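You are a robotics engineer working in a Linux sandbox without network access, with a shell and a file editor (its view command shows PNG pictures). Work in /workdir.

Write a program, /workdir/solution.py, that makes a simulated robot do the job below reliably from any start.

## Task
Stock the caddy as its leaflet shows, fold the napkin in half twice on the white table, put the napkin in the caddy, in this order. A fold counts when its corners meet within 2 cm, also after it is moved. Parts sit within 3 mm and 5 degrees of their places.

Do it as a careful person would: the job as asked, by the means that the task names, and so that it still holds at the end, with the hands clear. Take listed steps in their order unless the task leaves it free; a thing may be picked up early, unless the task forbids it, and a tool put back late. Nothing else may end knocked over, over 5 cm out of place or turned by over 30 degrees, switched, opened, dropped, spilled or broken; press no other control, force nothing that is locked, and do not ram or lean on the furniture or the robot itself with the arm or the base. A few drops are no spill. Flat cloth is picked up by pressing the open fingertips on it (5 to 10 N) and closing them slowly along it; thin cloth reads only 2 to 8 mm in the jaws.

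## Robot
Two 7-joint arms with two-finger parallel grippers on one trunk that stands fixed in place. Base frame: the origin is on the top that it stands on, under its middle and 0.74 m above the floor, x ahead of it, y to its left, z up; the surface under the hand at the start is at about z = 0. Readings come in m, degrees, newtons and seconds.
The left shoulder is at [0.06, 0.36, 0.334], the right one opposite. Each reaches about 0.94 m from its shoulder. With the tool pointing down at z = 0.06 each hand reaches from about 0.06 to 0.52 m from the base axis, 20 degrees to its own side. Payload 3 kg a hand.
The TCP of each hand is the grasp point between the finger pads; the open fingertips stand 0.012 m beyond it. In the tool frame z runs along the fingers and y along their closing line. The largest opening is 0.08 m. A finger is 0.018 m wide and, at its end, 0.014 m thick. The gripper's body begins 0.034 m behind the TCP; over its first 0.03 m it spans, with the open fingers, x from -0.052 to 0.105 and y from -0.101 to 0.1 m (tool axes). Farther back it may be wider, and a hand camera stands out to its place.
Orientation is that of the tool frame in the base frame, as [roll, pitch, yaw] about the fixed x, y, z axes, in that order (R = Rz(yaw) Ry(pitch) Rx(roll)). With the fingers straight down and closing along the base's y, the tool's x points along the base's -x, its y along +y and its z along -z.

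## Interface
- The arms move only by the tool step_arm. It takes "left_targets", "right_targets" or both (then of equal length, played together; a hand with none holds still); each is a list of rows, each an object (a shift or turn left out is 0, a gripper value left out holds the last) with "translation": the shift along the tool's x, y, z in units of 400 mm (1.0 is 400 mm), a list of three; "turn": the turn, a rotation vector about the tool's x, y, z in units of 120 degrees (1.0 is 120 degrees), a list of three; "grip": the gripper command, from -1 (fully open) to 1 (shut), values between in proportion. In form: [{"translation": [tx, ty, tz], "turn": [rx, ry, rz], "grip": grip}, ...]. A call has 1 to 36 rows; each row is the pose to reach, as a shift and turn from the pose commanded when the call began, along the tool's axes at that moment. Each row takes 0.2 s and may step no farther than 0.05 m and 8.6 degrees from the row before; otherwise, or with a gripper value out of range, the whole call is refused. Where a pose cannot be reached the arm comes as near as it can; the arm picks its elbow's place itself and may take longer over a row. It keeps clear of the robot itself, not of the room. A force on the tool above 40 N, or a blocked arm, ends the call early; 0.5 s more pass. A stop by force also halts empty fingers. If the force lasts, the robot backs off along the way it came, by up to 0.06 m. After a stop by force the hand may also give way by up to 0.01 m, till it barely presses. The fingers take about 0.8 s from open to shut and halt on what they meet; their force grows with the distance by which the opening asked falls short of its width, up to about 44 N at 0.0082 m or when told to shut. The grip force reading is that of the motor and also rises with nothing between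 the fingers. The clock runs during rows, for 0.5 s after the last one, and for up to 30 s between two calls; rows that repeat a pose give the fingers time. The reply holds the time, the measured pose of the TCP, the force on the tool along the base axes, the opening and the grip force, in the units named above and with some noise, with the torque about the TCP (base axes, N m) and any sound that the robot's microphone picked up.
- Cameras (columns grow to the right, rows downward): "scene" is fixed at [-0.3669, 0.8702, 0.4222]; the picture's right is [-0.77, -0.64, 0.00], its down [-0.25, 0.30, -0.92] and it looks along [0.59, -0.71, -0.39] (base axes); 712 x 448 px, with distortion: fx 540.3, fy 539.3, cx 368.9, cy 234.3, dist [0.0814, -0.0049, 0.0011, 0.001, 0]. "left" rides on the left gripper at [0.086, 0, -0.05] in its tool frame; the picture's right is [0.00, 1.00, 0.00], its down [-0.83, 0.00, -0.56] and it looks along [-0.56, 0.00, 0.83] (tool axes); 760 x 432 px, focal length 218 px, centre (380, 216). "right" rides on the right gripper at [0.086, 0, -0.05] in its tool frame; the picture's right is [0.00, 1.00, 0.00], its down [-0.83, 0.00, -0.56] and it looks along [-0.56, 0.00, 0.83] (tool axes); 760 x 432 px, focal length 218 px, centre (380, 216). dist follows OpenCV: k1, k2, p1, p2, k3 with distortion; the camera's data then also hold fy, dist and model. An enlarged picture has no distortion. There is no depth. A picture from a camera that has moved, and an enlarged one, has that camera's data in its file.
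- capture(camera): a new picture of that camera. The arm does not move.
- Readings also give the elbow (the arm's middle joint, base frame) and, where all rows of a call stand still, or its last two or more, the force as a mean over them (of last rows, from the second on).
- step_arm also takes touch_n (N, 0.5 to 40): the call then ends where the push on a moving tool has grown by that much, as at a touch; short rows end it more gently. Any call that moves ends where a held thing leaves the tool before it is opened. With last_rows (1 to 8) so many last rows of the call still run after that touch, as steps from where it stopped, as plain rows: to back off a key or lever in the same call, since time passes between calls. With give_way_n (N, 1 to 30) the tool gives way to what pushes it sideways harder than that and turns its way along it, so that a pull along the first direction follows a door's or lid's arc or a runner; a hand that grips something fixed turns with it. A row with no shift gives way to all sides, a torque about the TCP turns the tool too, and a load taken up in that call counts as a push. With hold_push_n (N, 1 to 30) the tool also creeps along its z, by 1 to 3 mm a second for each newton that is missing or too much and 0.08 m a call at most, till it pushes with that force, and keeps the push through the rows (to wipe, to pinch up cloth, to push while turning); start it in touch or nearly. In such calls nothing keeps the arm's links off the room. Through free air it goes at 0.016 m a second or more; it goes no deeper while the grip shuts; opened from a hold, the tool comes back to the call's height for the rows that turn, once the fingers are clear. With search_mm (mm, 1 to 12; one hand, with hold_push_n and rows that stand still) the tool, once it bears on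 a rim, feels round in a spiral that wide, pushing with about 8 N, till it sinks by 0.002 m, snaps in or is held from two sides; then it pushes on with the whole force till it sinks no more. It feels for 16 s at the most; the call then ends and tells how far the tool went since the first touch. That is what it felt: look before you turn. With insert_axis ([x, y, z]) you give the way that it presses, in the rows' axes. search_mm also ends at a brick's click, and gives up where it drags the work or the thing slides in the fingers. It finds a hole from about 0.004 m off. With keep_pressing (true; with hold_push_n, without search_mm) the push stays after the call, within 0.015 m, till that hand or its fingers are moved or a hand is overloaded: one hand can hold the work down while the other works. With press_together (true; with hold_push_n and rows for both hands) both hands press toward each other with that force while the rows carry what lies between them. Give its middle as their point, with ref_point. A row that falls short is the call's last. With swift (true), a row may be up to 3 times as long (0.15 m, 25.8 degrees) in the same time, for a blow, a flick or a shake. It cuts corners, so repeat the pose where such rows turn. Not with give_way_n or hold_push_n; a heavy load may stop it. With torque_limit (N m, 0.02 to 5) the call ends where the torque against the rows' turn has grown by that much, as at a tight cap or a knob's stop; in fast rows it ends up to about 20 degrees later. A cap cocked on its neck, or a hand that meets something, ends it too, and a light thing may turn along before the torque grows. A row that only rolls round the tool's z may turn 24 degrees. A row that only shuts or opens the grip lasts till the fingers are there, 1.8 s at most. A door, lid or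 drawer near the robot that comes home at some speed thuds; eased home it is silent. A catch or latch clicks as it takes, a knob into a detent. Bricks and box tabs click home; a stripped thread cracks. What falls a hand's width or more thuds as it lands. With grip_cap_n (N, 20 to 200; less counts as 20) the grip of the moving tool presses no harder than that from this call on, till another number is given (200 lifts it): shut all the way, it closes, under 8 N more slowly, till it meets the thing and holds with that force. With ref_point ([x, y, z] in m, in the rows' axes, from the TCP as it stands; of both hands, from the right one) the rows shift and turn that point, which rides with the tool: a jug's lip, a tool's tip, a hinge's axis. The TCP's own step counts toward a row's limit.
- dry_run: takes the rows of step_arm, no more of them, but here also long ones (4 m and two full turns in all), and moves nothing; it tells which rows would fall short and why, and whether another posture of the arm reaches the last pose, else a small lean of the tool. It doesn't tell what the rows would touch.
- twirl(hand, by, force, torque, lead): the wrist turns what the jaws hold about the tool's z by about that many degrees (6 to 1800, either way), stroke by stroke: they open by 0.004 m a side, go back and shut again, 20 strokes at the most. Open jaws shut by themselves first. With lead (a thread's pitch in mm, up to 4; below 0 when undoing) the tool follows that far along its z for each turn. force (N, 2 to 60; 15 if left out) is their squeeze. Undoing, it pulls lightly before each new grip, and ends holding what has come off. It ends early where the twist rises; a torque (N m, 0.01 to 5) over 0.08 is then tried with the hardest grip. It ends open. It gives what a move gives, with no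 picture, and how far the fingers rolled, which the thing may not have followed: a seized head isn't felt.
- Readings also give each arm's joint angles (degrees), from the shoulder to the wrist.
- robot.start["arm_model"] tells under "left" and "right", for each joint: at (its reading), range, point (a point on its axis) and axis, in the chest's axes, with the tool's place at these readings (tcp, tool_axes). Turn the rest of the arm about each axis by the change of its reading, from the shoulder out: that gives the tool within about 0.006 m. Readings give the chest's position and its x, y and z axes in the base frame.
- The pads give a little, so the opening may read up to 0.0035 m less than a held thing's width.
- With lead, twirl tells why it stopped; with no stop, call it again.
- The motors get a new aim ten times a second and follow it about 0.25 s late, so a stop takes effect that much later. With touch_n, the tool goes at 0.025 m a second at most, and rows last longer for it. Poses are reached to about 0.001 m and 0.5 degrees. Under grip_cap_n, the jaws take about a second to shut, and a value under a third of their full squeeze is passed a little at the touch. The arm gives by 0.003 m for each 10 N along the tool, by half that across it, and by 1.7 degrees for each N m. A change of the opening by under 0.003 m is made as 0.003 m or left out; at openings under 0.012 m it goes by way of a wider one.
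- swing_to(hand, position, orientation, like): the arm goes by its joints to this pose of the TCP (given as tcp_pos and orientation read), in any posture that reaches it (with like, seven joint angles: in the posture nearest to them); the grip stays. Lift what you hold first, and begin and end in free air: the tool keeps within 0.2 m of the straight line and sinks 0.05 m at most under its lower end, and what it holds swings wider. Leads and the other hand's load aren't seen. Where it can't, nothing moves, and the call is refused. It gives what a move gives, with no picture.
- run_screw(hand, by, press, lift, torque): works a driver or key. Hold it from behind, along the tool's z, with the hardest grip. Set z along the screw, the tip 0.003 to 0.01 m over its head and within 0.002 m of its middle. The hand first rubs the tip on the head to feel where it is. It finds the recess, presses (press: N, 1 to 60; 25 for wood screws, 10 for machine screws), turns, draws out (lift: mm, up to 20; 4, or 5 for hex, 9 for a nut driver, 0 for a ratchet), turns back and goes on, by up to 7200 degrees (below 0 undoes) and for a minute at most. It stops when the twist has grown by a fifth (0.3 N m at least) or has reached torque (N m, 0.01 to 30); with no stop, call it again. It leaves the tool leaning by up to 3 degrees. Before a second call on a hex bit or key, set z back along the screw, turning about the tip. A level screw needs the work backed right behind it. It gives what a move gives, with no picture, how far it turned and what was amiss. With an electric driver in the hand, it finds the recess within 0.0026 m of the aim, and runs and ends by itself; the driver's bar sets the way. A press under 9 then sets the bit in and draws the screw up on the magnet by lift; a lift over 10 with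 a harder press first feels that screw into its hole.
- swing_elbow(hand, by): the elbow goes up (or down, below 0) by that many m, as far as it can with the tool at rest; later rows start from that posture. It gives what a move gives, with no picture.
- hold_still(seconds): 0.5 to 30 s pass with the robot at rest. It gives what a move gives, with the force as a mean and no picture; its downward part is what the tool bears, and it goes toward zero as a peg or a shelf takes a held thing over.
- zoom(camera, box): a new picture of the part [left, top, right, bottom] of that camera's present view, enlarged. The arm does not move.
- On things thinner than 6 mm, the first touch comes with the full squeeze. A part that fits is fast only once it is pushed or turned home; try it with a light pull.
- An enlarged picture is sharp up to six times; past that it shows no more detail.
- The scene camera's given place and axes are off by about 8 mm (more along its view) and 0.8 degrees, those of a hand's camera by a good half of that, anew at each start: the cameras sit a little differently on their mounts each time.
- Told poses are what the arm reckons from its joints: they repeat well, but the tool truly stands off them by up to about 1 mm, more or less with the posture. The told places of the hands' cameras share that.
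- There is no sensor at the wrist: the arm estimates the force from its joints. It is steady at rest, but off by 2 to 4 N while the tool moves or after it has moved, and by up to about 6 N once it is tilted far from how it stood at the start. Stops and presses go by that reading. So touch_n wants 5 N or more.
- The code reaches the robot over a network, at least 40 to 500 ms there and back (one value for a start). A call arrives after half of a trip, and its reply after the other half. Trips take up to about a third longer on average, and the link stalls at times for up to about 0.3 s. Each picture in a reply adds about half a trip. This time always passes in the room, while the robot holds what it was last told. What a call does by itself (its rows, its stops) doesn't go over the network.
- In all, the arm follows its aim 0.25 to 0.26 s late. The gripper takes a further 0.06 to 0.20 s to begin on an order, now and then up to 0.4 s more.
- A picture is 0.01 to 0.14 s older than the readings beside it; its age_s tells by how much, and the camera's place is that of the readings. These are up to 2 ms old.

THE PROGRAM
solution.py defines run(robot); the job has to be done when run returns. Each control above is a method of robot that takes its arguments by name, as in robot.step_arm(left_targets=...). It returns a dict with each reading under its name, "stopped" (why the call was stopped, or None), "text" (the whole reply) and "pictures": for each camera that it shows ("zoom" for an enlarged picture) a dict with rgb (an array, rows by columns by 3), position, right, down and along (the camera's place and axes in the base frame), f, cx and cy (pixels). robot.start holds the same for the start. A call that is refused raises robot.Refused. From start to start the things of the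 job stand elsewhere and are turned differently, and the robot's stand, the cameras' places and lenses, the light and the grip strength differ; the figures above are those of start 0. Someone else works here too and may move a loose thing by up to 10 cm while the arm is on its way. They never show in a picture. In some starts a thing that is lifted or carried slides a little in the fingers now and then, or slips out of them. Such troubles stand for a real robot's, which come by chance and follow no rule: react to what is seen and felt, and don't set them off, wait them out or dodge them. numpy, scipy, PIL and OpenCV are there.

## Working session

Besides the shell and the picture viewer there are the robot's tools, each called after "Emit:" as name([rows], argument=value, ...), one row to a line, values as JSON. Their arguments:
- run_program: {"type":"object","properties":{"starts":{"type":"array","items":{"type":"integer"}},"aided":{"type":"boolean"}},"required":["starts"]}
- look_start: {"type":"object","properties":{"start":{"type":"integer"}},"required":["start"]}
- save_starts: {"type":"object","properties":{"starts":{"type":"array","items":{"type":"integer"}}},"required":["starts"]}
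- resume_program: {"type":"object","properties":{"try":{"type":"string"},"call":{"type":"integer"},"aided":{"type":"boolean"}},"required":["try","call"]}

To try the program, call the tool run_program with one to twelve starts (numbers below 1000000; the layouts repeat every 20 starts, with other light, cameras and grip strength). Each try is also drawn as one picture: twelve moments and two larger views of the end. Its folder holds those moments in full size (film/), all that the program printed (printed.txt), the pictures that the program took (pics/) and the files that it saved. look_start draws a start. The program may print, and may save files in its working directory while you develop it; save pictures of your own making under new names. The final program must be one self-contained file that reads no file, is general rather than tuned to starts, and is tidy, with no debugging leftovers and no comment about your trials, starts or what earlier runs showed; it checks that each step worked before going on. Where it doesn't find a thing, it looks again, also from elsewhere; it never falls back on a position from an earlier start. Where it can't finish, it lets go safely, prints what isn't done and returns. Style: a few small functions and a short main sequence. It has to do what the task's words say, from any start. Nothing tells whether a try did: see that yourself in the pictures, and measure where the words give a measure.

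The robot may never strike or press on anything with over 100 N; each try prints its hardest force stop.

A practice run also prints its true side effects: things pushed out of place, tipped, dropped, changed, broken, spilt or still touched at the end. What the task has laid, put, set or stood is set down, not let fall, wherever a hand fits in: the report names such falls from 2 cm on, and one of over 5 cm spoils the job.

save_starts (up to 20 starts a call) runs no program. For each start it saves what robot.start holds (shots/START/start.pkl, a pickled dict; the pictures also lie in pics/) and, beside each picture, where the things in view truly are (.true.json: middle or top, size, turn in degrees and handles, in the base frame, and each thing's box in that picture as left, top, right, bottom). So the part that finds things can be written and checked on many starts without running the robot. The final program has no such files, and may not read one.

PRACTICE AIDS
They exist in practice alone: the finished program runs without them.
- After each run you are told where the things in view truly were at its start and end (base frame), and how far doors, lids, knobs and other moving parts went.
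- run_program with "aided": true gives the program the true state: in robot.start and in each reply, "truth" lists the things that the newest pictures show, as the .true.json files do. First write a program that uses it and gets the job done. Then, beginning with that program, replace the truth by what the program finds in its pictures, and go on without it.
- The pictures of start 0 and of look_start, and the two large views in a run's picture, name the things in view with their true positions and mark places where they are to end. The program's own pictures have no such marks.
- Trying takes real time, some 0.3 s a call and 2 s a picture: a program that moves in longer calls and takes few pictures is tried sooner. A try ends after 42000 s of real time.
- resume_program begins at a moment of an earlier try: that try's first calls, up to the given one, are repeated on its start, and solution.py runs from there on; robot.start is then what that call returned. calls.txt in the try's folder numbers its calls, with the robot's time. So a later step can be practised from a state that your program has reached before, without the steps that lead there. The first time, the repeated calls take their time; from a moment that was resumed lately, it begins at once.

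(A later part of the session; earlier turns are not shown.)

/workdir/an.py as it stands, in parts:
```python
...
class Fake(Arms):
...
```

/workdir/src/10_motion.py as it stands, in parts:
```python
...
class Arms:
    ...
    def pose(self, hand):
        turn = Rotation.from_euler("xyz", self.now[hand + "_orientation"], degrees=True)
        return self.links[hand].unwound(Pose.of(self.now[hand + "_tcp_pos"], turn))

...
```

```bash
cd /workdir && cat src/35_partsight.py src/40_stock.py
```

```text
def ring_scores(chart, radii):
    """For each cell, how much of the circles round it shows as an edge; 1 is all of them."""
    slopes = np.gradient(chart.logs, axis=0) + 1j * np.gradient(chart.logs, axis=1)
    edges = (slopes ** 2).sum(-1)
    edges /= cv2.dilate(np.abs(edges), disc(2)) + 4e-4
    reach = int(max(radii) / chart.step) + 3
    around = np.arange(-reach, reach + 1)[:, None] + 1j * np.arange(-reach, reach + 1)
    weights = sum(np.exp(-(np.abs(around) - radius / chart.step) ** 2 / 0.8) for radius in radii)
    kernel = weights / weights.sum() * np.exp(2j * np.angle(around))
    return cv2.filter2D(edges.real, -1, kernel.real) + cv2.filter2D(edges.imag, -1, kernel.imag)


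def pinpoint(view, mark, foot, reach):
    """The exact foot of a thing that stands within reach of the given one, and how clearly it shows."""
    chart = Chart(view, foot[:2], reach + max(mark.radii) + 0.003, foot[2] + mark.height, 0.0004)
    scores = ring_scores(chart, mark.radii) * (length(chart.grid - foot[:2]) < reach)
    peak = chart.grid[np.unravel_index(scores.argmax(), scores.shape)]
    weights = np.maximum(scores - 0.8 * scores.max(), 1e-9) * (length(chart.grid - peak) < 0.001)
    return at(np.average(chart.grid.reshape(-1, 2), 0, weights.ravel()), foot[2]), scores.max()


def search(views, mark, foot, reach, taken):
    """How well two views or more agree on a thing away from the spots already taken, and its rough foot."""
    layers = []
    for view in views:
        chart = Chart(view, foot[:2], reach + 0.03, foot[2] + mark.height)
        likeness = np.exp(-length((cv2.blur(chart.shades, (7, 7)) - mark.shade) / (0.3, 0.6, 1.2)) ** 2)
        layers.append(cv2.dilate(ring_scores(chart, mark.radii) * likeness, disc(8)))
    scores = cv2.blur(np.sort(layers, 0)[-3:-1].mean(0), (7, 7)) * (length(chart.grid - foot[:2]) < reach)
    for other in taken:
        scores[length(chart.grid - other[:2]) < 0.026] = 0
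    print('     search %.2f'%scores.max(),end='') #DEBUG
    return scores.max(), at(chart.grid[np.unravel_index(scores.argmax(), scores.shape)], foot[2])


def rough_caddy(view):
    """The wooden rectangle of the right size, turned so that its holes lie on the side away from the robot."""
    chart = Chart(view, view.place[:2], 0.45, CADDY_TOP, 0.0015)
    wood = closed(opened((chart.shades[..., :2] > (0.15, 0.3)).all(-1), 2), 3)
    patches, count = ndimage.label(opened(ndimage.binary_fill_holes(wood), 18))
    for patch in range(1, count + 1):
        middle, size, angle = cv2.minAreaRect(np.float32(chart.outline(patches == patch)))
        if np.abs(sorted(size, reverse=True) - CADDY_SIZE).max() < 0.03:
            holes = cv2.dilate(ring_scores(chart, (0.0185, 0.0205, 0.0235)), disc(8))
            ways = [Caddy(*middle, wrapped(angle + 90 * (size[0] < size[1]) + turn)) for turn in (0, 180)]
            return max(ways, key=lambda caddy: chart.read(holes, caddy.spot(HOLES)).sum())
    return None


def align(views, marks, feet, mount):
    """Finds how the camera sits on its mount and where the things stand, so that all views agree."""
    feet = np.array(feet)
    heights = feet[:, 2] + [mark.height for mark in marks]
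    for reach in (0.015, 0.004):
        found = [[pinpoint(view, mark, foot, reach) for mark, foot in zip(marks, feet)] for view in views]
        pixels = [view.pixels(np.c_[[foot[:2] for foot, _ in row], heights]) for view, row in zip(views, found)]
        weights = np.clip(np.array([[score for _, score in row] for row in found]) / 0.2 - 1, 0.01, 1)[..., None]

        def misses(guess):
            spots = guess[6:].reshape(-1, 2)
            for view in views:
                view.remount(guess[:6])
            seen = np.array([view.spots(row, heights) for view, row in zip(views, pixels)])
            row_length = length(spots[0] - spots[3]) - length(HOLES[0] - HOLES[3])
            return np.r_[(weights * (seen - spots)).ravel(), row_length, 0.05 * guess[:6]]

        guess = least_squares(misses, np.r_[mount, feet[:, :2].ravel()], loss="soft_l1", f_scale=0.0003).x
        misses(guess)
        mount, feet = guess[:6], np.c_[guess[6:].reshape(-1, 2), feet[:, 2]]
    return mount, feet


def find_caddy(arms):
    for y in (-0.42, -0.2, -0.5):
        arms.move("right", Pose(0.46, y, 0.3, 0, 30))
        caddy = rough_caddy(View(arms.call("capture", camera="right")["pictures"]["right"], arms.mount))
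        if caddy:
            return caddy
    raise Trouble("the caddy is not in sight")


def find_parts(views, caddy, loose, reach):
    """The rough feet of the loose parts, or None. The first one is left out if it has landed in its place."""
    found = {}
    for part in sorted(loose, key=lambda part: part == loose[0] and part in CAPS):
        taken = [*map(caddy.seat, PARTS), *found.values()]
        score, foot = search(views, part.mark, at(caddy.spot(), TRAY_FLOOR), reach + 0.03, taken)
        if part == loose[0] and search(views, part.mark, caddy.seat(part), 0.012, [])[0] > max(score, FAINTEST):
            continue
        if score < FAINTEST:
            return None
        found[part] = foot if caddy.beyond(foot[:2]) < 0 else at(foot, 0)
    return found


def survey(arms, loose, known=None, wide=False):
    """Turns the wrist above the caddy and gives the caddy's pose and the feet of the parts not yet in place."""
    caddy = find_caddy(arms)
    if known and length(caddy.corners - known.corners).max() < 0.03:
        caddy = known
    spot, views = caddy.spot((0.015, 0)), []
    for height, reach, turns in ((0.21, 0.19, (120, 30, -60, -150)), (0.26, 0.3, (-110, -20, 70, 150))):
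        for turn in turns:
            arms.move("right", Pose(*spot, height, arms.links["right"].middle_yaw(spot) + turn))
            views.append(look(arms, caddy.spot(), reach, CADDY_TOP))
        found = None if wide and len(views) == len(turns) else find_parts(views, caddy, loose, reach)
        if found is not None:
            sights = [caddy.uppermost(hole, found) for hole in range(4)] + [(part.mark, found[part]) for part in found]
            arms.mount, feet = align(views, *zip(*sights), arms.mount)
            caddy = Caddy(*feet[:4, :2].mean(0), heading(feet[0] - feet[3]) - 90)
            return Caddy(*caddy.spot(-HOLES.mean(0)), caddy.angle), dict(zip(found, feet[4:]))
    raise Trouble("a part is nowhere to be seen standing")


# ---------------------------------------------------------------- stocking

OVER_PARTS, MEETING = 0.16, Pose(0.4, -0.13, 0.22, 0, -45, 90)
SPARE_SPOTS = np.array([(0.26, -0.3), (0.26, -0.25), (0.32, -0.3), (0.32, -0.24), (0.38, -0.27)])


class Misfit(Trouble):
    """A part does not go into its place."""


def hand_points(gap):
    """Points that fill the fingers, the gripper's body, its camera and the wrist, in the tool's axes."""
    boxes = [((-0.009, 0.009), (gap / 2, gap / 2 + 0.014), (-0.01, 0.012)),
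             ((-0.01, 0.01), (gap / 2, gap / 2 + 0.03), (-0.034, -0.015)),
             ((-0.03, 0.03), (0, 0.101), (-0.1, -0.034)),
             ((-0.055, -0.03), (0, 0.016), (-0.08, -0.045)),
             ((0.075, 0.11), (0, 0.016), (-0.08, -0.045)),
             ((0.03, 0.11), (0, 0.016), (-0.1, -0.07)),
             ((-0.05, 0.05), (0, 0.05), (-0.28, -0.27))]
    half = np.array([point for box in boxes
                     for point in product(*(np.linspace(*span, int(np.ptp(span) / 0.012) + 2) for span in box))])
    return np.vstack([half, half * (1, -1, 1)])


def clearance(pose, hand, caddy, standing):
    """The hand's room from the caddy and the parts. On the outer side it has to keep close over the caddy."""
    points = pose.place + pose.turn.apply(hand)
    spots, heights = points[:, :2], points[:, 2]
    frame = np.max([caddy.beyond(spots), -caddy.beyond(spots, TRAY_SIZE, TRAY_MIDDLE), heights - CADDY_TOP], 0)
    room = [frame.min(), spots[:, 1].min() - caddy.corners[:, 1].min() + 0.045]
    for part, foot in standing.items():
        away, over = length(spots - foot[:2]), heights - foot[2]
        if length(pose.spot - foot[:2]) > 0.01:
            room += [np.maximum(away - part.radius, over - 0.65 * part.height).min(),
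                     np.maximum(away - max(part.mark.radii) - 0.002, over - part.height).min()]
    return min(room)


def socket_depth(part):
    return (CADDY_TOP if part.seat == TRAY_FLOOR else TRAY_FLOOR + PARTS[part.hole].height) - part.seat


def way_to(pick, put):
    """From above the place, and turning only once it is off the row, to where the hand looks at the part."""
    way = pick.spot - put.spot
    lookout = pick.shifted(-0.15 * bool(pick.tilt) * way).height(max(pick.z + 0.06, 0.13))
    return [put.height(OVER_PARTS), put.shifted(way / 2).height(OVER_PARTS), lookout]


def carrying_route(part, pick, put, caddy, standing):
    """From the grasp to above the place, low, but with room under a tall part to slide down in the fingers."""
    sag = 0.018 * (part.height > 0.04)
    foot = np.c_[part.radius * towards(np.arange(0, 360, 30)), np.full(12, -part.grip_height - sag)]
    load = np.vstack([hand_points(part.grip_width), pick.turn.inv().apply(foot)])
    route = [pick.shifted(up=sag + 0.01 + 0.05 * (caddy.beyond(pick.spot) > 0))]
    for pose in between([[pick, put]], 0.08)[0]:
        level = next((z for z in np.arange(route[-1].z, 0.24, 0.01)
                      if clearance(pose.height(z - 0.008), load, caddy, standing) > 0.002), None)
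        if level is None:
            return None
        route[-1:] = [route[-1].height(level), pose.height(level)]
    return route


def plan_transfer(links, part, source, caddy, standing, tried):
    """The roomiest and most upright way of holding the hand in which the arm can make the whole transfer."""
    hand = hand_points(part.grip_width + 0.014)
    options = []
    for tilt in (0, 5, 15, 25, 32, -15):
        ends = [{yaw: links.unwound(Pose(*foot, yaw, tilt).shifted(up=part.grip_height)) for yaw in range(0, 360, 5)}
                for foot in (source, caddy.seat(part))]
        rooms = [{yaw: clearance(pose, hand, caddy, standing) for yaw, pose in end.items()} for end in ends]
        for yaw, spin in product(ends[0], range(-150, 181, 30)):
            pick, put = ends[0][yaw], ends[1][(yaw + spin) % 360]
            room = min(rooms[0][yaw], rooms[1][(yaw + spin) % 360], 0.01)
            strain = sum(abs(pose.yaw - heading(pose.spot - links.shoulder)) for pose in (pick, put))
            repeats = sum(abs(pick.yaw - other.yaw) < 40 and length(pick.spot - other.spot) < 0.005 for other in tried)
            if room > 0:
                options.append((abs(tilt) + abs(spin) + strain / 20 - 3000 * room + 50 * repeats, pick, put))
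    hopeless = set()
    for _, pick, put in sorted(options):
        if pick not in hopeless:
            route = carrying_route(part, pick, put, caddy, standing)
            if route and links.follows(links.easy_posture(put.height(OVER_PARTS)),
                                       between([[*way_to(pick, put), pick, *route, put]])[0], 2.5):
                return pick, route, put
            hopeless.add(pick)
    raise Trouble(f"there is no safe way to move the {part.name}")


def sighted(arms, mark, foot):
    """How far off its expected place a thing under the hand stands. The farther, the more it must outdo all nearby."""
    view = look(arms, foot[:2], 0.045, foot[2] + mark.height)
    (found, score), (_, rival) = (pinpoint(view, mark, foot, reach) for reach in (0.005, 0.025))
    print('     sighted',np.round(1000*(found-foot)[:2],1),'%.2f/%.2f'%(score,rival)) #DEBUG
    if score < max(0.17, rival * np.interp(length(found - foot), (0.002, 0.004), (0.55, 0.9))):
        raise Trouble("something is not where it should stand")
    return (found - foot)[:2]


def holds(arms, part):
    return abs(arms.gap("right") - part.grip_width + 0.001) < 0.004


def aim(arms, part, caddy, loose, put):
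    """Turns the hand over the middle of the caddy, and then gives the put, corrected by a close look at the place."""
    middle = caddy.spot((0.05, 0.02))
    arms.move("right", arms.pose("right").height(0.19), arms.pose("right")._replace(x=middle[0], y=middle[1], z=0.19))
    arms.swing("right", put._replace(x=middle[0], y=middle[1], z=0.19))
    arms.move("right", put.height(0.19), put.shifted(up=0.075 if part.seat == TRAY_FLOOR else 0.1))
    return put.shifted(sighted(arms, *caddy.uppermost(part.hole, loose)))


def take(arms, part, foot, pick, put):
    arms.move("right", *way_to(pick, put), gap=part.grip_width + 0.014)
    pick = pick.shifted(sighted(arms, part.mark, foot))
    arms.settle("right", pick.height(foot[2] + part.height + 0.022))
    if arms.move("right", pick, speed=0.025, touch_n=8)["stopped"] and arms.pose("right").z > pick.z + 0.003:
        raise Trouble(f"the fingers met something beside the {part.name}")
    arms.settle("right", pick)
    arms.grip(["right"], [0])
    if not holds(arms, part):
        raise Trouble(f"the {part.name} is not between the fingers")


def lower_into_place(arms, part, put):
    """Lowers the part by touch. Where it meets a rim, it is lifted off and tried close by."""
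    depth = socket_depth(part)
    ways = np.array([180, 60, 300, 120, 240, 0])
    for offset in [(0, 0), *(0.0013 * towards(ways)), *(0.0025 * towards(ways + 30))]:
        over = put.shifted(offset, depth + 0.01)
        arms.settle("right", arms.pose("right").height(over.z), over, speed=0.1)
        arms.move("right", put.shifted(offset, -0.005), speed=0.015, touch_n=6)
        print('     lowered',np.round(1000*np.array(offset),1),round(1000*(arms.pose('right').z-put.z),1)) #DEBUG
        if not holds(arms, part):
            raise Trouble(f"the {part.name} slipped out")
        if arms.pose("right").z < put.z + 0.55 * depth:
            return
    raise Misfit(f"the {part.name} does not go into its place")


def carry(arms, part, route):
    """A part that slides down in the fingers lets them close a little further."""
    gap = arms.gap("right")
    arms.move("right", *route, speed=0.1)
    if arms.gap("right") < gap - 0.00035:
        raise Trouble(f"the {part.name} slid in the fingers")


def release(arms, hand, part):
    arms.grip([hand], [part.grip_width + 0.012])
    arms.move(hand, arms.pose(hand).shifted(up=0.07))


def set_down(arms, hand, part, pose):
    arms.move(hand, pose.height(arms.pose(hand).z), pose.shifted(up=0.04))
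    arms.move(hand, pose.shifted(up=-0.005), speed=0.025, touch_n=8)
    release(arms, hand, part)


def turn_over(arms, cap):
    """The left hand takes the cap from the opposite side and stands it on the table, away from the napkin."""
    grasp = arms.pose("right")
    arms.move("right", grasp.height(0.22))
    napkin = see_napkin(arms)
    spot = max(SPARE_SPOTS, key=lambda spot: length(napkin.spots - spot).min())
    giving = Pose.of(MEETING.place, MEETING.turn * Rotation.from_euler("y", grasp.tilt, degrees=True))
    taking = MEETING._replace(tilt=45, lean=-90).shifted((0, 2 * cap.grip_height - cap.height))
    arms.settle("right", giving)
    arms.move("left", taking.shifted((0, 0.1)), taking.shifted((0, 0.035)), gap=cap.grip_width + 0.014)
    arms.settle("left", taking, speed=0.04)
    arms.grip(["left"], [0])
    arms.grip(["right"], [cap.grip_width + 0.014])
    arms.move("right", giving.shifted((0, -0.08)), ASIDE["right"])
    arms.move("left", Pose(*MEETING[:3], -45), speed=0.1)
    set_down(arms, "left", cap, Pose(*spot, cap.grip_height, -45))
    arms.move("left", arms.pose("left").height(0.15), ASIDE["left"], gap=WIDEST)


def press_home(arms, cap, put):
    reply = arms.grip(["right"], [0] * 8, hold_push_n=28, insert_axis=put.turn.inv().apply(-UP).tolist())
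    if "snap" not in reply["text"] and arms.pose("right").z > put.z + 0.0005:
        raise Trouble(f"the {cap.name} did not click")


def transfer(arms, part, caddy, loose, tried):
    """Moves a part to its place, or else sets it down. A cap that was dropped and then misfits is upside down."""
    standing = {other: loose.get(other, caddy.seat(other)) for other in PARTS}
    foot = standing.pop(part)
    pick, route, put = plan_transfer(arms.links["right"], part, foot, caddy, standing, tried)
    tried.append(pick)
    put = aim(arms, part, caddy, loose, put)
    take(arms, part, foot, pick, put)
    try:
        carry(arms, part, route)
        lower_into_place(arms, part, put)
    except Trouble as trouble:
        if isinstance(trouble, Misfit) and part in CAPS and len(tried) > 1:
            with suppress(Trouble):
                turn_over(arms, part)
        if arms.grip(["right"], [0])["right_finger_gap"] > 0.008:
            arms.move("right", arms.pose("right").height(max(arms.pose("right").z, route[-1].z + 0.02)))
            set_down(arms, "right", part, pick)
        raise
    if part in CAPS:
        press_home(arms, part, put)
    release(arms, "right", part)
    sighted(arms, part.mark, at(put.spot, part.seat))


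def take_nearest_twin(part, caddy, loose):
    """Of two parts that look alike, the one nearer to the place goes there."""
    if part in loose:
        twin = min((other for other in loose if other.mark == part.mark),
                   key=lambda other: length(loose[other] - caddy.seat(part)))
        loose[part], loose[twin] = loose[twin], loose[part]


def stock_caddy(arms):
    caddy, loose = survey(arms, PARTS)
    for count, part in enumerate(PARTS):
        tried = []
        for tries_left in range(5, -1, -1):
            print(part.name,arms.now['time_s']) #DEBUG
            take_nearest_twin(part, caddy, loose)
            try:
                transfer(arms, part, caddy, loose, tried)
                break
            except Trouble:
                arms.grip(["right"], [part.grip_width + 0.012])
                arms.move("right", arms.pose("right").height(0.2))
                if not tries_left:
                    raise
                caddy, loose = survey(arms, PARTS[count:], caddy, wide=tries_left % 2 == 0)
        loose.pop(part, None)
    return caddy
```

```bash
cd /workdir && cat src/50_clothsight.py src/90_main.py exp/e27.py exp/cl.py; cat build.sh final.sh; ls runs | tail -20
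```

```text
# ---------------------------------------------------------------- seeing the napkin

CLOTH, CHECKS, FLAT_CORNER = 0.33, 0.029, 0.25
Edge = namedtuple("Edge", "spot inward merit")


class Napkin:
    """The checked cloth as it lies in a chart. Its outline runs anticlockwise."""

    def __init__(self, chart, within=True, faintest=0.09):
        red, yellow, brightness = np.moveaxis(chart.shades, 2, 0)
        dye = red - 0.6 * np.maximum(yellow, 0)
        table = (dye < 0.15) & (yellow < 0.3) & (brightness > -0.9) & (chart.rgb.max(-1) < 250)
        self.chart, dye = chart, within * (dye - (np.median(dye[table]) if table.any() else 0))
        patches, count = ndimage.label(closed(opened(dye > faintest, 1), 10))
        checks = ndimage.sum_labels(dye > 0.5, patches, np.arange(count + 1))
        if checks[1:].max(initial=0) < 1000:
            raise Trouble("the napkin is not in sight")
        self.mask = ndimage.binary_fill_holes(patches == 1 + checks[1:].argmax())
        self.outline = chart.outline(self.mask)
        self.spots, self.shade = chart.grid[self.mask], chart.logs[self.mask][:, 1]
        self.area, self.middle = len(self.spots) * chart.step ** 2, self.spots.mean(0)
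        self.heaped = self.area < 0.53 * CLOTH ** 2

    def nearest(self, spots):
        return self.outline[length(self.outline - spots[..., None, :]).argmin(-1)]

    def weave(self, spot, bearing):
        """How clearly the checks near a spot run along and across the bearing, as they do along a hem."""
        near = length(self.spots - spot) < 0.045
        spots, shade = self.spots[near][::3], self.shade[near][::3]
        bearings = bearing + np.arange(-9, 10, 3)
        waves = [np.exp(2j * np.pi / CHECKS * spots @ towards(bearings + side).T) for side in (0, 90)]
        return np.abs((shade - shade.mean()) @ waves).min(0).max() / (len(shade) * shade.std())

    @cached_property
    def tips(self):
        """The outline's sharp points. The merit is high at the cloth's own corners, where they lie flat."""
        around = towards(np.arange(0, 360, 5)) * np.array([0.02, 0.028, 0.036])[:, None, None]
        covered = self.chart.read(self.mask, self.outline[:, None, None] + around)
        angles = 360 * covered.mean((1, 2))
        tips = []
        for index in np.argsort(angles)[:np.sum(angles < 150)]:
            spot, inward = self.outline[index], heading(around[covered[index]].sum(0))
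            if all(length(spot - tip.spot) > 0.03 for tip in tips):
                tips.append(Edge(spot, inward, self.weave(spot, inward + 45) - abs(angles[index] - 88) / 150))
        return tips

    @cached_property
    def edges(self):
        """Spots all along the outline. The merit is high at hems and low at folds."""
        chords = np.roll(self.outline, -30, 0) - np.roll(self.outline, 30, 0)
        return [Edge(spot, heading(chord) + 90, self.weave(spot, heading(chord)))
                for spot, chord in zip(self.outline[::8], chords[::8])]

    def flat_corner(self, spot):
        return any(tip.merit > FLAT_CORNER and length(tip.spot - spot) < 0.02 for tip in self.tips)

    def sides(self):
        """Both ends of each straight stretch of the outline, the longest first."""
        ends = cv2.approxPolyDP(np.float32(self.outline), 0.025, True)[:, 0].astype(float)
        return sorted(zip(ends, np.roll(ends, -1, 0)), key=lambda side: -length(side[1] - side[0]))

    def bears(self, grasp):
        """Whether both fingertips would stand on cloth."""
        pads = np.array(list(product((-0.007, 0.007), (-0.029, -0.02, 0.02, 0.029))))
        return self.chart.read(self.mask, grasp.spot + pads @ towards(grasp.yaw + np.array([0, 90]))).all()

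    def frame(self, bearing):
        """The corners where four lines along its edges meet, anticlockwise from the near right one."""
        middle, size, angle = cv2.minAreaRect(np.float32(self.outline))
        shares = (self.outline - middle) @ towards(np.array([angle, angle + 90])).T / size
        sectors = angle + heading(shares.T)
        lines = []
        for outward in wrapped(angle, bearing, 90) + np.array([180, 270, 0, 90]):
            aside = np.abs(wrapped(sectors - outward))
            edge = np.float32(1000 * self.outline[aside < max(40, np.sort(aside)[10])])
            way, through = cv2.fitLine(edge, cv2.DIST_HUBER, 0, 0, 0).reshape(2, 2) / 1000
            lines.append(np.cross(at(through, 1), at(way, 0)))
        corners = np.cross(lines, np.roll(lines, -1, 0))
        return corners[:, :2] / corners[:, 2:]


# ---------------------------------------------------------------- the job

def fold_napkin(arms):
    """Leaves the napkin folded twice, with the corner where its creases meet turned towards the caddy."""
    fold_first(arms, spread(arms))
    corners = lying(arms, *STRIP)
    slide(arms, corners.mean(0), STRIP_MIDDLE, wrapped(STRIP_BEARING - crosswise(corners)))
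    fold_second(arms, lying(arms, *STRIP))
    corners = lying(arms, *SQUARE)
    slide(arms, corners.mean(0), LAUNCH, wrapped(LAUNCH_BEARING - heading(corners.mean(0) - corners[0])))
    stand_back(arms)


def check_tray(arms, caddy):
    corners = shape(see_tray(arms, caddy), *STOWED, caddy.angle)
    if corners is None or caddy.beyond(corners, TRAY_SIZE, TRAY_MIDDLE).max() > 0.015:
        raise Trouble("the napkin does not lie neatly in the tray")


def withdraw(arms):
    """Frees the hands. By the caddy, the right one rises straight and clear of the bottles before it opens wide."""
    right = arms.pose("right")
    if right.y < -0.3 and arms.gap("left") > 0.03:
        arms.grip(["right"], [max(arms.gap("right"), 0.04)])
        arms.move("right", right.height(max(right.z, 0.22)))
    stand_back(arms)


def bring_back(arms, caddy):
    """Gets the napkin onto the bench again. If it does not show there, it is looked for by the caddy."""
    withdraw(arms)
    with suppress(Trouble):
        if see_napkin(arms).outline[:, 1].min() > -0.38:
            return
    fetch(arms, caddy)


def serve_napkin(arms, caddy):
    for tries_left in range(9, -1, -1):
        try:
            fold_napkin(arms)
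            caddy = survey(arms, [], caddy)[0]
            stow(arms, caddy)
            return check_tray(arms, caddy)
        except Trouble:
            if not tries_left or arms.now["time_s"] > PATIENCE:
                raise
        with suppress(Trouble):
            bring_back(arms, caddy)


def run(robot):
    arms, undone = Arms(robot), "the caddy is not fully stocked, and the napkin is neither folded nor put in"
    try:
        arms.swing("left", ASIDE["left"])
        caddy = stock_caddy(arms)
        undone = "the napkin does not lie folded twice in the caddy"
        arms.move("right", arms.pose("right").height(0.22), gap=WIDEST)
        serve_napkin(arms, caddy)
        print("Done: the caddy is stocked and the folded napkin lies in it.")
    except Trouble as trouble:
        with suppress(Trouble):
            withdraw(arms)
        print(f"Not done: {undone}, because {trouble}.")
def main(a):
    global CAP
    CAP=1400
    _run(a.robot)
def tag(name,before,after=None):
    f=globals()[name]
    def g(a,*x,**k):
        old=KIND[0]; KIND[0]=before or old
        try: r=f(a,*x,**k)
        except Trouble: KIND[0]='retry' if before!='survey' else old; raise
        KIND[0]=after or old
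        if name=='stock_caddy': print('MOUNT',a.mount.round(5).tolist(),a.now['time_s'])
        if name=='check_tray': print('TIME',a.now['time_s'])
        return r
    globals()[name]=g
tag('stock_caddy','survey','spread'); tag('spread','spread','spread'); tag('fold_first',None,'fold1'); tag('fold_second',None,'fold2'); tag('survey','survey'); tag('stow','fold3','tray'); tag('check_tray','tray'); tag('bring_back','fetch')
_see=see_napkin
def see_napkin(a):
    n=_see(a); print("   A%.2f"%(n.area/CLOTH**2),a.now['time_s'])
    if KIND[0]!='spread': report(a,KIND[0])
    return n
_tray=see_tray
def see_tray(a,c):
    n=_tray(a,c); report(a,'TRAY'); return n

def P(*v): return np.array(v,float)
def vu(p): return np.round(1000*(np.array(p)[...,:2]-BENCH)@BENCH_AXES.T).astype(int).tolist()
def nap(a,tag=''):
    t=truth(a,'napkin')
    if t:
        c=np.array(t[0]['own_corners'])
        print('   T',tag,vu(c),'z',np.round(c[:,2]*1000).astype(int),'open',t[0]['lies_open'],'top',t[0]['top_z'])
        return c
def gaps(c,tag=''):
    if c is not None: print('   GAPS',tag,{f'{i}{j}':int(1000*length(c[i]-c[j])) for i,j in combinations(range(4),2) if length(c[i]-c[j])<0.12})
_look=look
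KIND=['survey']
def look(a,*x):
    v=_look(a,*x); note(a,KIND[0])
    if KIND[0]!='survey': nap(a,KIND[0])
    return v
def shot(a,tag,cam='right',box=None):
    a.call('zoom',camera=cam,box=box) if box else a.call('capture',camera=cam)
    note(a,tag); return nap(a,tag)
def corners(a):
    t=truth(a,'napkin'); return np.array(t[0]['own_corners']) if t else None
def draglay(a,h,d,drop,run,z1=0.02):
    p=a.pose(h)
    return [p.height(drop+0.03).shifted(-0.02*d),p.height(drop+0.03).shifted((run-drop-0.05)*d),p.height(drop-0.02).shifted((run-drop+0.02)*d),p.height(0.035).shifted((run-0.025)*d),p.height(z1).shifted(run*d)]
def begin(a):
    s=which(a); a.mount=np.array(MOUNTS[s]); a.swing('left',ASIDE['left']); return s

def cz(a,tag):
    t=truth(a,'napkin')
    if t: c=np.array(t[0]['own_corners']); print('  ',tag,str(vu(c)).replace(', ',','),np.round(1000*c[:,2]).astype(int),t[0]['top_z'])
def report(a,tag):
    cz(a,tag); gaps(corners(a),tag)
#!/bin/bash
cat src/[0-9]*.py exp/dev.py "$@" > solution.py && python3 -m py_compile solution.py && date
#!/bin/bash
cat src/[0-9]*.py | grep -v '#DEBUG' > solution.py && python3 -m py_compile solution.py && python3 names.py solution.py; wc -l solution.py; awk 'length>120' solution.py; date
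109_start84
109_start85
109_start86
109_start87
109_start88
109_start89
110_start89
111_start89
112_start100
112_start101
112_start90
112_start91
112_start92
112_start93
112_start94
112_start95
112_start96
112_start97
112_start98
112_start99
```

```bash
cd /workdir && cat exp/dev.py | head -80; cat lg2.py; cat exp/s3.py exp/s1.py; cat var.sh
```

```text
import time, pickle
from itertools import combinations
np.set_printoptions(precision=4, suppress=True, linewidth=200)
LOG=[]
_call=Arms.call
STD=('time_s','left_','right_','chest','left j','right j')
def _dbg(self,name,**kw):
    if self.now['time_s']>CAP: raise RuntimeError('cap')
    r=_call(self,name,**kw)
    LOG.append((name,kw,{k:v for k,v in self.now.items() if k not in('pictures','arm_model')}))
    if name in('step_arm','hold_still','swing_to','swing_elbow') and VERB:
        hs=[h for h in SIDE if h+'_targets' in kw or kw.get('hand')==h] or SIDE
        extra=' | '.join(l for l in r['text'].split('\n') if not l.startswith(STD))
        opt={k:v for k,v in kw.items() if 'targets' not in k and k not in('position','orientation','like','hand','insert_axis')}
        print(f"#{len(LOG)} t={r['time_s']}",*[f"{h[0]} {self.pose(h).place} {np.round(self.pose(h)[3:]).astype(int)} F{r[h+'_ft_force']} g{self.gap(h)}/{r[h+'_grasp_force']}" for h in hs],opt or '',extra[:170])
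    return r
Arms.call=_dbg
VERB=False
Trouble.__init__=lambda s,m:(print('TROUBLE',m),Exception.__init__(s,m))[1]
CAP=200
def dump():
    pickle.dump(LOG,open('log.pkl','wb'))
def truth(arms,name):
    return [t for t in arms.now.get('truth',[]) if t['name']==name]
_run=globals().get("run")
def run(robot):
    t=time.time()
    try: main(Arms(robot))
    except Exception as e:
        import traceback; print('EXC',repr(e),[(f.name,f.lineno) for f in traceback.extract_tb(e.__traceback__)])
    finally:
        dump(); print('real',time.time()-t, time.strftime('%H:%M:%S')); print('.\n'*3+' '*2500)
KEYS= [(0.5487, -0.1106, 0.3148), (0.5551, -0.0698, 0.2702), (0.5526, -0.0891, 0.3403), (0.5119, -0.0772, 0.2455), (0.6273, -0.0347, 0.3399), (0.5533, -0.0859, 0.2898), (0.4854, -0.0008, 0.3099), (0.5508, -0.1007, 0.2924), (0.5492, -0.1087, 0.2578), (0.5919, -0.1164, 0.2392), (0.5491, -0.1075, 0.2732), (0.5564, -0.0925, 0.2858), (0.4851, -0.0014, 0.3195), (0.5563, -0.06, 0.2754), (0.567, -0.0413, 0.3465), (0.4853, -0.0061, 0.2427), (0.523, -0.022, 0.3162), (0.5816, -0.1031, 0.344), (0.5497, -0.1054, 0.3307), (0.55, -0.1029, 0.328)]
def which(a):
    d=np.linalg.norm(np.array(KEYS)-a.pose('left').place,axis=1)
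    return int(d.argmin()) if d.min()<0.002 else None
META=[]
def note(a,kind,part=None):
    META.append((len(LOG),kind,part,a.now.get('truth'))); pickle.dump(META,open('meta.pkl','wb'))

def P(*v): return np.array(v,float)
def nap(a):
    t=truth(a,'napkin')
    if t:
        c=np.array(t[0]['own_corners'])
        print('   napkin',t[0]['own_corners'],t[0]['lies_open'],t[0]['top_z'])
        return c
from an import *
d=f'runs/{sys.argv[1]}_start{sys.argv[2]}'; L=pickle.load(open(d+'/log.pkl','rb'))
lo,hi=int(sys.argv[3]),int(sys.argv[4]); name=sys.argv[5] if len(sys.argv)>5 else None
STD=('time_s','left_','right_','chest','left j','right j')
for i,(n,kw,now) in enumerate(L):
    if (lo<=i+1<=hi) or (lo==0 and now['stopped'] and 'by as much' not in now['stopped']):
        p=Fake(now).pose('right'); t=[t for t in now.get('truth') or [] if name and name in t['name']]
        print(i+1,n[:6],now['time_s'],np.round(1000*p.place,1),np.round(p[3:]).astype(int),'F',now['right_ft_force'],'T',now['right_torque'],now['right_finger_gap'],now['right_grasp_force'],len(kw.get('right_targets',[])),(now['stopped'] or '')[15:16].join(['',''])+(now['stopped'] or '')[11:18]+(now['stopped'] or '')[31:70],[(x['centre'],x['tilt']) for x in t])
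def main(a):
    global CAP
    CAP=a.now['time_s']+75
    stock_caddy(a)
def main(a):
    global CAP
    CAP=700
    a.swing('left',ASIDE['left'])
    caddy=stock_caddy(a); a.move('right',a.pose('right').height(0.22),gap=WIDEST); print('MOUNT',a.mount.round(5).tolist(),caddy,a.now['time_s'])
#!/bin/bash
echo "$2" > exp/_var.py; ./build.sh exp/mounts.py exp/cl.py exp/$1.py exp/_var.py
```

```bash
cd /workdir && grep -n -i -E "sauce bottle|slid|TROUBLE|lowered" runs/112_start100/printed.txt | head -50; ls runs/112_start100 | head
```

```text
4:     lowered [0 0] -0.4
9:TROUBLE a move ended early: stopped in row 5 (right hand): the held thing left the tool; the commanded pose is now the measured one
13:TROUBLE a move ended early: stopped in row 7 (right hand): the held thing left the tool; the commanded pose is now the measured one
17:     lowered [0 0] -0.4
19:sauce bottle 182.9
22:TROUBLE the sauce bottle slid in the fingers
23:     search 0.25     search 0.00     search 0.54     search 0.47     search 0.60     search 0.59     search 0.61sauce bottle 223.3
26:TROUBLE the sauce bottle slid in the fingers
27:     search 0.32     search 0.00     search 0.57     search 0.57     search 0.68     search 0.67     search 0.63sauce bottle 283.4
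30:TROUBLE the sauce bottle slid in the fingers
31:     search 0.23     search 0.00     search 0.56     search 0.46     search 0.55     search 0.55     search 0.66sauce bottle 339.1
34:TROUBLE the sauce bottle slid in the fingers
35:     search 0.34     search 0.00     search 0.57     search 0.55     search 0.73     search 0.68     search 0.62sauce bottle 405.4
38:     lowered [0 0] 3.4
43:     lowered [0 0] 0.7
48:     lowered [0 0] -0.6
53:     lowered [0 0] 1.8
58:     lowered [0 0] 1.8
63:     lowered [0 0] 2.1
93:TROUBLE the napkin cannot be handled where it lies
129:TROUBLE a move ended early: out of reach
142:TROUBLE the napkin cannot be handled where it lies
145:TROUBLE swing_to was refused: it found no way there; nothing moved
149:TROUBLE the napkin cannot be handled where it lies
152:TROUBLE the napkin cannot be handled where it lies
176:TROUBLE the napkin would not lie open
calls.txt
film
film.png
log.pkl
meta.pkl
pics
printed.txt
solution.py
```

```bash
cd /workdir && cat > u14.py <<'E'
from an import *
import glob
for d in sorted(glob.glob('runs/11[2]_start*')+glob.glob('runs/109_start*')+glob.glob('runs/108_start*')):
    L=pickle.load(open(d+'/log.pkl','rb')); out=[]; cur=None
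    for i,(n,kw,now) in enumerate(L):
        g=now['right_finger_gap']
        t=[t for t in now.get('truth') or [] if t['name']=='sauce bottle']
        if 0.013<g<0.021 and now['right_grasp_force']>15 and t and np.hypot(*(np.array(t[0]['centre'][:2])-now['right_tcp_pos'][:2]))<0.03 and now['right_tcp_pos'][2]>0.09:
            s=f"{1000*g:.1f}/{1000*(now['right_tcp_pos'][2]-t[0]['centre'][2]):.0f}"
            if cur is None: cur=[f"#{i+1} t{Fake(now).pose('right').tilt:.0f}"]
            if len(cur)<5: cur.append(s)
        elif cur: out.append(' '.join(cur)); cur=None
    print(d[5:],' | '.join(out))
E
python3 u14.py
```

```text
108_start66 
108_start67 
108_start68 
108_start69 
108_start70 
108_start71 
108_start72 
108_start73 
108_start74 
108_start75 
108_start76 
108_start77 
109_start78 
109_start79 
109_start80 
109_start81 
109_start82 
109_start83 
109_start84 
109_start85 
109_start86 
109_start87 
109_start88 
109_start89 
112_start100 
112_start101 
112_start90 
112_start91 
112_start92 
112_start93 
112_start94 
112_start95 
112_start96 
112_start97 
112_start98 
112_start99 
```

```bash
cd /workdir && python3 lg2.py 112 100 40 75 sauce | cut -c1-260; cat slips.py
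```

```text
40 step_a 63.0 [ 401.9 -519.7   51.1] [-120    0    0] F [0.8, -1.0, 0.2] T [0.29, 0.08, 0.09] 0.0498 0.1 1  [([0.402, -0.593, 0.064], 0), ([0.254, -0.593, 0.015], 0)]
41 step_a 64.7 [ 402.3 -519.7   51.6] [-120    0    0] F [-0.1, -0.6, -0.4] T [0.11, 0.04, 0.23] 0.0347 25.1 1  [([0.402, -0.593, 0.064], 0), ([0.254, -0.593, 0.015], 0)]
42 step_a 66.1 [ 419.  -514.9   99.6] [-120    0    0] F [0.1, -0.8, -0.6] T [0.11, 0.19, 0.15] 0.0 19.9 8 5row 5 (the held thing left the tool; the comma [([0.402, -0.593, 0.064], 0), ([0.254, -0.593, 0.015], 0)]
43 step_a 67.0 [ 419.1 -515.2   99.4] [-120    0    0] F [-0.1, -0.5, -0.8] T [0.1, 0.14, 0.14] 0.0 20.0 1  [([0.402, -0.593, 0.064], 0), ([0.254, -0.593, 0.015], 0)]
44 step_a 68.2 [ 419.1 -515.2   99.4] [-120    0    0] F [-0.1, -0.6, -0.8] T [0.12, 0.15, 0.13] 0.0474 0.1 1  [([0.402, -0.593, 0.064], 0), ([0.254, -0.593, 0.015], 0)]
45 step_a 69.5 [ 418.8 -514.8  200.2] [-120    0    0] F [0.9, -0.1, -1.5] T [0.04, 0.17, -0.07] 0.0474 0.1 3  [([0.402, -0.593, 0.064], 0), ([0.254, -0.593, 0.015], 0)]
46 step_a 73.5 [ 460.5 -419.6  299.8] [ 0 30  0] F [2.0, 0.0, -0.9] T [0.2, 0.17, 0.16] 0.0474 0.1 17  [([0.402, -0.593, 0.064], 0), ([0.254, -0.593, 0.015], 0)]
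47 captur 73.5 [ 460.5 -419.6  299.8] [ 0 30  0] F [2.0, 0.0, -0.9] T [0.2, 0.17, 0.16] 0.0474 0.1 0  [([0.402, -0.593, 0.064], 0), ([0.254, -0.593, 0.015], 0)]
48 step_a 78.3 [ 370.9 -521.1  210.8] [138   0   0] F [0.6, 0.0, -0.9] T [0.06, 0.26, 0.14] 0.0474 0.1 19  [([0.402, -0.593, 0.064], 0), ([0.254, -0.593, 0.015], 0)]
49 zoom 78.3 [ 370.9 -521.1  210.8] [138   0   0] F [0.6, 0.0, -0.9] T [0.06, 0.26, 0.14] 0.0474 0.1 0  [([0.402, -0.593, 0.064], 0), ([0.254, -0.593, 0.015], 0)]
50 step_a 81.8 [ 371.2 -521.7  209.7] [47  0  0] F [0.7, -0.4, -1.5] T [0.04, 0.03, 0.26] 0.0474 0.2 13  [([0.402, -0.593, 0.064], 0), ([0.254, -0.593, 0.015], 0)]
51 zoom 81.8 [ 371.2 -521.7  209.7] [47  0  0] F [0.7, -0.4, -1.5] T [0.04, 0.03, 0.26] 0.0474 0.2 0  [([0.402, -0.593, 0.064], 0), ([0.254, -0.593, 0.015], 0)]
52 step_a 85.0 [ 371.2 -520.9  210.7] [-42   0   0] F [-0.6, -1.1, -0.6] T [0.19, -0.09, 0.06] 0.0474 0.1 12  [([0.402, -0.593, 0.064], 0), ([0.254, -0.593, 0.015], 0)]
53 zoom 85.0 [ 371.2 -520.9  210.7] [-42   0   0] F [-0.6, -1.1, -0.6] T [0.19, -0.09, 0.06] 0.0474 0.1 0  [([0.402, -0.593, 0.064], 0), ([0.254, -0.593, 0.015], 0)]
54 step_a 88.5 [ 371.9 -521.2  209.5] [-132    0    0] F [0.5, 0.0, -0.1] T [0.11, 0.06, 0.01] 0.0474 0.1 13  [([0.402, -0.593, 0.064], 0), ([0.254, -0.593, 0.015], 0)]
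55 zoom 88.5 [ 371.9 -521.2  209.5] [-132    0    0] F [0.5, 0.0, -0.1] T [0.11, 0.06, 0.01] 0.0474 0.1 0  [([0.402, -0.593, 0.064], 0), ([0.254, -0.593, 0.015], 0)]
56 step_a 94.6 [ 405.6 -501.5  189.9] [-132    0    0] F [0.0, 0.0, 0.2] T [0.01, 0.12, 0.06] 0.0474 0.0 2  [([0.402, -0.593, 0.064], 0), ([0.254, -0.593, 0.015], 0)]
57 swing_ 99.5 [ 405.7 -501.6  190.4] [55  5  0] F [1.3, 0.5, 0.0] T [0.03, 0.29, 0.15] 0.0474 0.0 0  [([0.402, -0.593, 0.064], 0), ([0.254, -0.593, 0.015], 0)]
58 step_a 101.0 [ 476.4 -491.4  127.2] [55  5  0] F [0.6, -1.7, -0.4] T [0.16, 0.18, 0.19] 0.0474 0.0 4  [([0.402, -0.593, 0.064], 0), ([0.254, -0.593, 0.015], 0)]
59 zoom 101.0 [ 476.4 -491.4  127.2] [55  5  0] F [0.6, -1.7, -0.4] T [0.16, 0.18, 0.19] 0.0474 0.0 0  [([0.402, -0.593, 0.064], 0), ([0.254, -0.593, 0.015], 0)]
60 step_a 103.6 [ 413.8 -517.6  129. ] [55  5  0] F [1.6, 0.0, 0.5] T [0.13, 0.37, 0.23] 0.0474 0.1 5  [([0.402, -0.593, 0.064], 0), ([0.254, -0.593, 0.015], 0)]
61 zoom 103.6 [ 413.8 -517.6  129. ] [55  5  0] F [1.6, 0.0, 0.5] T [0.13, 0.37, 0.23] 0.0474 0.1 0  [([0.402, -0.593, 0.064], 0), ([0.254, -0.593, 0.015], 0)]
62 step_a 104.7 [ 402.4 -521.8   96.7] [55  5  0] F [0.4, 0.5, -0.6] T [0.08, 0.27, 0.06] 0.0474 0.0 1  [([0.402, -0.593, 0.064], 0), ([0.254, -0.593, 0.015], 0)]
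63 step_a 107.1 [ 401.8 -521.8   51.9] [55  5  0] F [-0.1, -0.3, 0.2] T [0.12, 0.23, 0.07] 0.0474 0.0 9  [([0.402, -0.593, 0.064], 0), ([0.254, -0.593, 0.015], 0)]
64 step_a 108.2 [ 401.7 -521.7   51.9] [55  5  0] F [-0.2, -0.3, 0.2] T [0.11, 0.25, 0.08] 0.0347 25.2 1  [([0.402, -0.593, 0.064], 0), ([0.254, -0.593, 0.015], 0)]
65 step_a 110.1 [ 444.4 -504.9   99.5] [55  5  0] F [1.3, -0.5, -0.5] T [0.19, 0.29, 0.12] 0.0 18.8 9 7row 7 (the held thing left the tool; the comma [([0.402, -0.593, 0.064], 0), ([0.254, -0.593, 0.015], 0)]
66 step_a 110.9 [ 444.4 -504.9   99.5] [55  5  0] F [1.3, -0.5, -0.4] T [0.19, 0.29, 0.1] 0.0 18.6 1  [([0.402, -0.593, 0.064], 0), ([0.254, -0.593, 0.015], 0)]
67 step_a 112.2 [ 444.4 -504.9   99.5] [55  5  0] F [1.3, -0.5, -0.4] T [0.16, 0.29, 0.11] 0.0475 0.1 1  [([0.402, -0.593, 0.064], 0), ([0.254, -0.593, 0.015], 0)]
68 step_a 113.4 [ 444.5 -504.6  200.4] [55  5  0] F [1.0, 0.6, -1.1] T [-0.09, 0.25, -0.02] 0.0475 0.1 3  [([0.402, -0.593, 0.064], 0), ([0.254, -0.593, 0.015], 0)]
69 step_a 115.9 [ 459.7 -419.8  299.5] [ 0 30  0] F [1.3, -0.4, -0.9] T [0.14, 0.11, 0.02] 0.0475 0.1 9  [([0.402, -0.593, 0.064], 0), ([0.254, -0.593, 0.015], 0)]
70 captur 115.9 [ 459.7 -419.8  299.5] [ 0 30  0] F [1.3, -0.4, -0.9] T [0.14, 0.11, 0.02] 0.0475 0.1 0  [([0.402, -0.593, 0.064], 0), ([0.254, -0.593, 0.015], 0)]
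71 step_a 120.8 [ 371.6 -520.5  209.2] [138   0   0] F [1.3, 0.7, 1.7] T [0.08, 0.51, 0.13] 0.0475 0.1 19  [([0.402, -0.593, 0.064], 0), ([0.254, -0.593, 0.015], 0)]
72 zoom 120.8 [ 371.6 -520.5  209.2] [138   0   0] F [1.3, 0.7, 1.7] T [0.08, 0.51, 0.13] 0.0475 0.1 0  [([0.402, -0.593, 0.064], 0), ([0.254, -0.593, 0.015], 0)]
73 step_a 124.3 [ 370.9 -521.3  210.3] [47  0  0] F [1.5, -0.3, -1.1] T [0.22, 0.19, 0.15] 0.0475 0.1 13  [([0.402, -0.593, 0.064], 0), ([0.254, -0.593, 0.015], 0)]
74 zoom 124.3 [ 370.9 -521.3  210.3] [47  0  0] F [1.5, -0.3, -1.1] T [0.22, 0.19, 0.15] 0.0475 0.1 0  [([0.402, -0.593, 0.064], 0), ([0.254, -0.593, 0.015], 0)]
75 step_a 127.6 [ 371.2 -521.5  209.5] [-43   0   0] F [0.6, 0.2, -1.8] T [-0.04, 0.09, 0.27] 0.0475 0.1 12  [([0.402, -0.593, 0.064], 0), ([0.254, -0.593, 0.015], 0)]
from an import *
for d in sorted(sum([glob.glob(f'runs/{r}_*') for r in sys.argv[1:]],[])):
    if not os.path.exists(d+'/log.pkl'): continue
    L=pickle.load(open(d+'/log.pkl','rb')); n0=0
    for i,(n,kw,now) in enumerate(L[:-2]):
        r=kw.get('right_targets',[])
        if len(r)==1 and r[0].get('grip')==1 and now['right_finger_gap']>0.012 and 'hold_push_n' not in kw and now['right_tcp_pos'][1]<-0.38:
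            n0+=1; g=now['right_finger_gap']; gs=[]
            for j in range(i+1,min(i+5,len(L))):
                if any(x.get('grip',1)<1 for x in L[j][1].get('right_targets',[])) or 'touch_n' in L[j][1]: break
                gs.append(L[j][2]['right_finger_gap'])
                if abs(gs[-1]-g)>0.00035:
                    nw=L[j][2]; print(d[5:],j+1,'g',g,gs,'from',np.round(1000*np.array(now['right_tcp_pos'])),'at',np.round(1000*np.array(nw['right_tcp_pos'])),'dt %.1f'%(nw['time_s']-now['time_s']),len(L[j][1].get('right_targets',[])),(nw['stopped'] or '')[:18],[l for l in nw['text'].split('\n') if 'sound' in l or 'hear' in l]); break
    print(d[5:],n0,end='; ')
```

```bash
cd /workdir && cat > u14.py <<'E'
from an import *
import glob
for d in sorted(sum([glob.glob(f'runs/{r}_start*') for r in sys.argv[1:]],[])):
    L=pickle.load(open(d+'/log.pkl','rb')); out=[]; cur=None
    for i,(n,kw,now) in enumerate(L):
        g=now['right_finger_gap']
        if 0.013<g<0.021 and now['right_grasp_force']>15 and now['right_tcp_pos'][2]>0.09 and now['right_tcp_pos'][1]<-0.38:
            s=f"{1000*g:.1f}/{1000*(now['right_tcp_pos'][2]):.0f}"
            if cur is None: cur=[f"#{i+1} t{Fake(now).pose('right').tilt:.0f}"] if now['right_tcp_pos'][2]<0.118 and now['right_tcp_pos'][0]<0.45 else ['x']
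            if len(cur)<4: cur.append(s)
        elif cur:
            if cur[0]!='x': out.append(' '.join(cur))
            cur=None
    print(d[5:],' | '.join(out))
E
python3 u14.py 108 109 112
```

```text
108_start66 #59 t-0 16.9/112 16.9/159 16.9/138
108_start67 #57 t-0 16.8/112 16.8/159 16.8/138
108_start68 #58 t-0 16.8/111 16.8/160 16.8/138
108_start69 #60 t-0 17.0/112 17.0/160 17.0/138
108_start70 #61 t0 17.0/112 17.0/160 17.0/138
108_start71 #59 t-0 16.8/112 16.8/160 16.8/138
108_start72 #59 t-0 17.0/112 17.0/160 17.0/137
108_start73 #60 t-0 17.0/112 17.0/160 17.0/138
108_start74 #56 t-0 16.7/112 16.7/160 16.7/138
108_start75 #60 t-0 16.8/112 16.8/160 16.8/138
108_start76 #58 t-0 17.0/112 17.0/159 17.0/138
108_start77 #56 t0 16.8/112 16.8/160 16.8/138
109_start78 #60 t-0 17.0/112
109_start79 #59 t0 17.0/112 17.0/160 17.0/138
109_start80 #60 t0 16.9/112 16.9/160 16.9/138
109_start81 #61 t0 16.9/112 16.9/160 16.9/138
109_start82 #56 t-0 17.0/112 17.0/159 17.0/138
109_start83 #61 t0 17.0/112 17.0/160 17.0/138
109_start84 #60 t0 16.9/112 16.9/160 16.9/138
109_start85 #62 t-0 16.8/112 16.8/160 16.8/138
109_start86 #58 t-0 16.9/112 16.9/160 16.9/138
109_start87 #57 t-0 16.9/112 16.9/160 16.9/138
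109_start88 #56 t0 16.9/112 16.9/160 16.9/138
109_start89 
112_start100 #114 t0 18.2/108 17.0/156 17.0/156 | #146 t0 18.6/108 16.6/156 16.6/156 | #184 t15 17.9/109 16.5/155 16.5/155 | #216 t15 17.0/110 16.6/154 16.6/154 | #254 t25 17.3/111 17.0/153 17.0/134
112_start101 #62 t0 18.2/108 18.2/155 18.2/134
112_start90 #58 t-0 18.3/108 18.3/155 18.3/134
112_start91 #63 t0 17.8/109 16.9/154 16.9/155 | #95 t0 18.4/108 16.6/156 16.6/156 | #131 t15 16.9/110 16.6/154 16.6/134
112_start92 #63 t0 18.3/108 18.3/156 18.3/134
112_start93 #59 t-0 18.2/108 18.2/156 18.2/134
112_start94 #54 t-0 17.6/108 17.6/156 17.6/134
112_start95 #60 t-0 18.2/108 18.2/156 18.2/134
112_start96 #63 t0 17.9/108 17.9/157 17.9/134
112_start97 #65 t-0 18.6/108 18.5/155 18.5/134
112_start98 #59 t0 16.8/109 16.8/156 16.8/134
112_start99 #59 t-0 18.7/108 18.7/156 18.7/134
```

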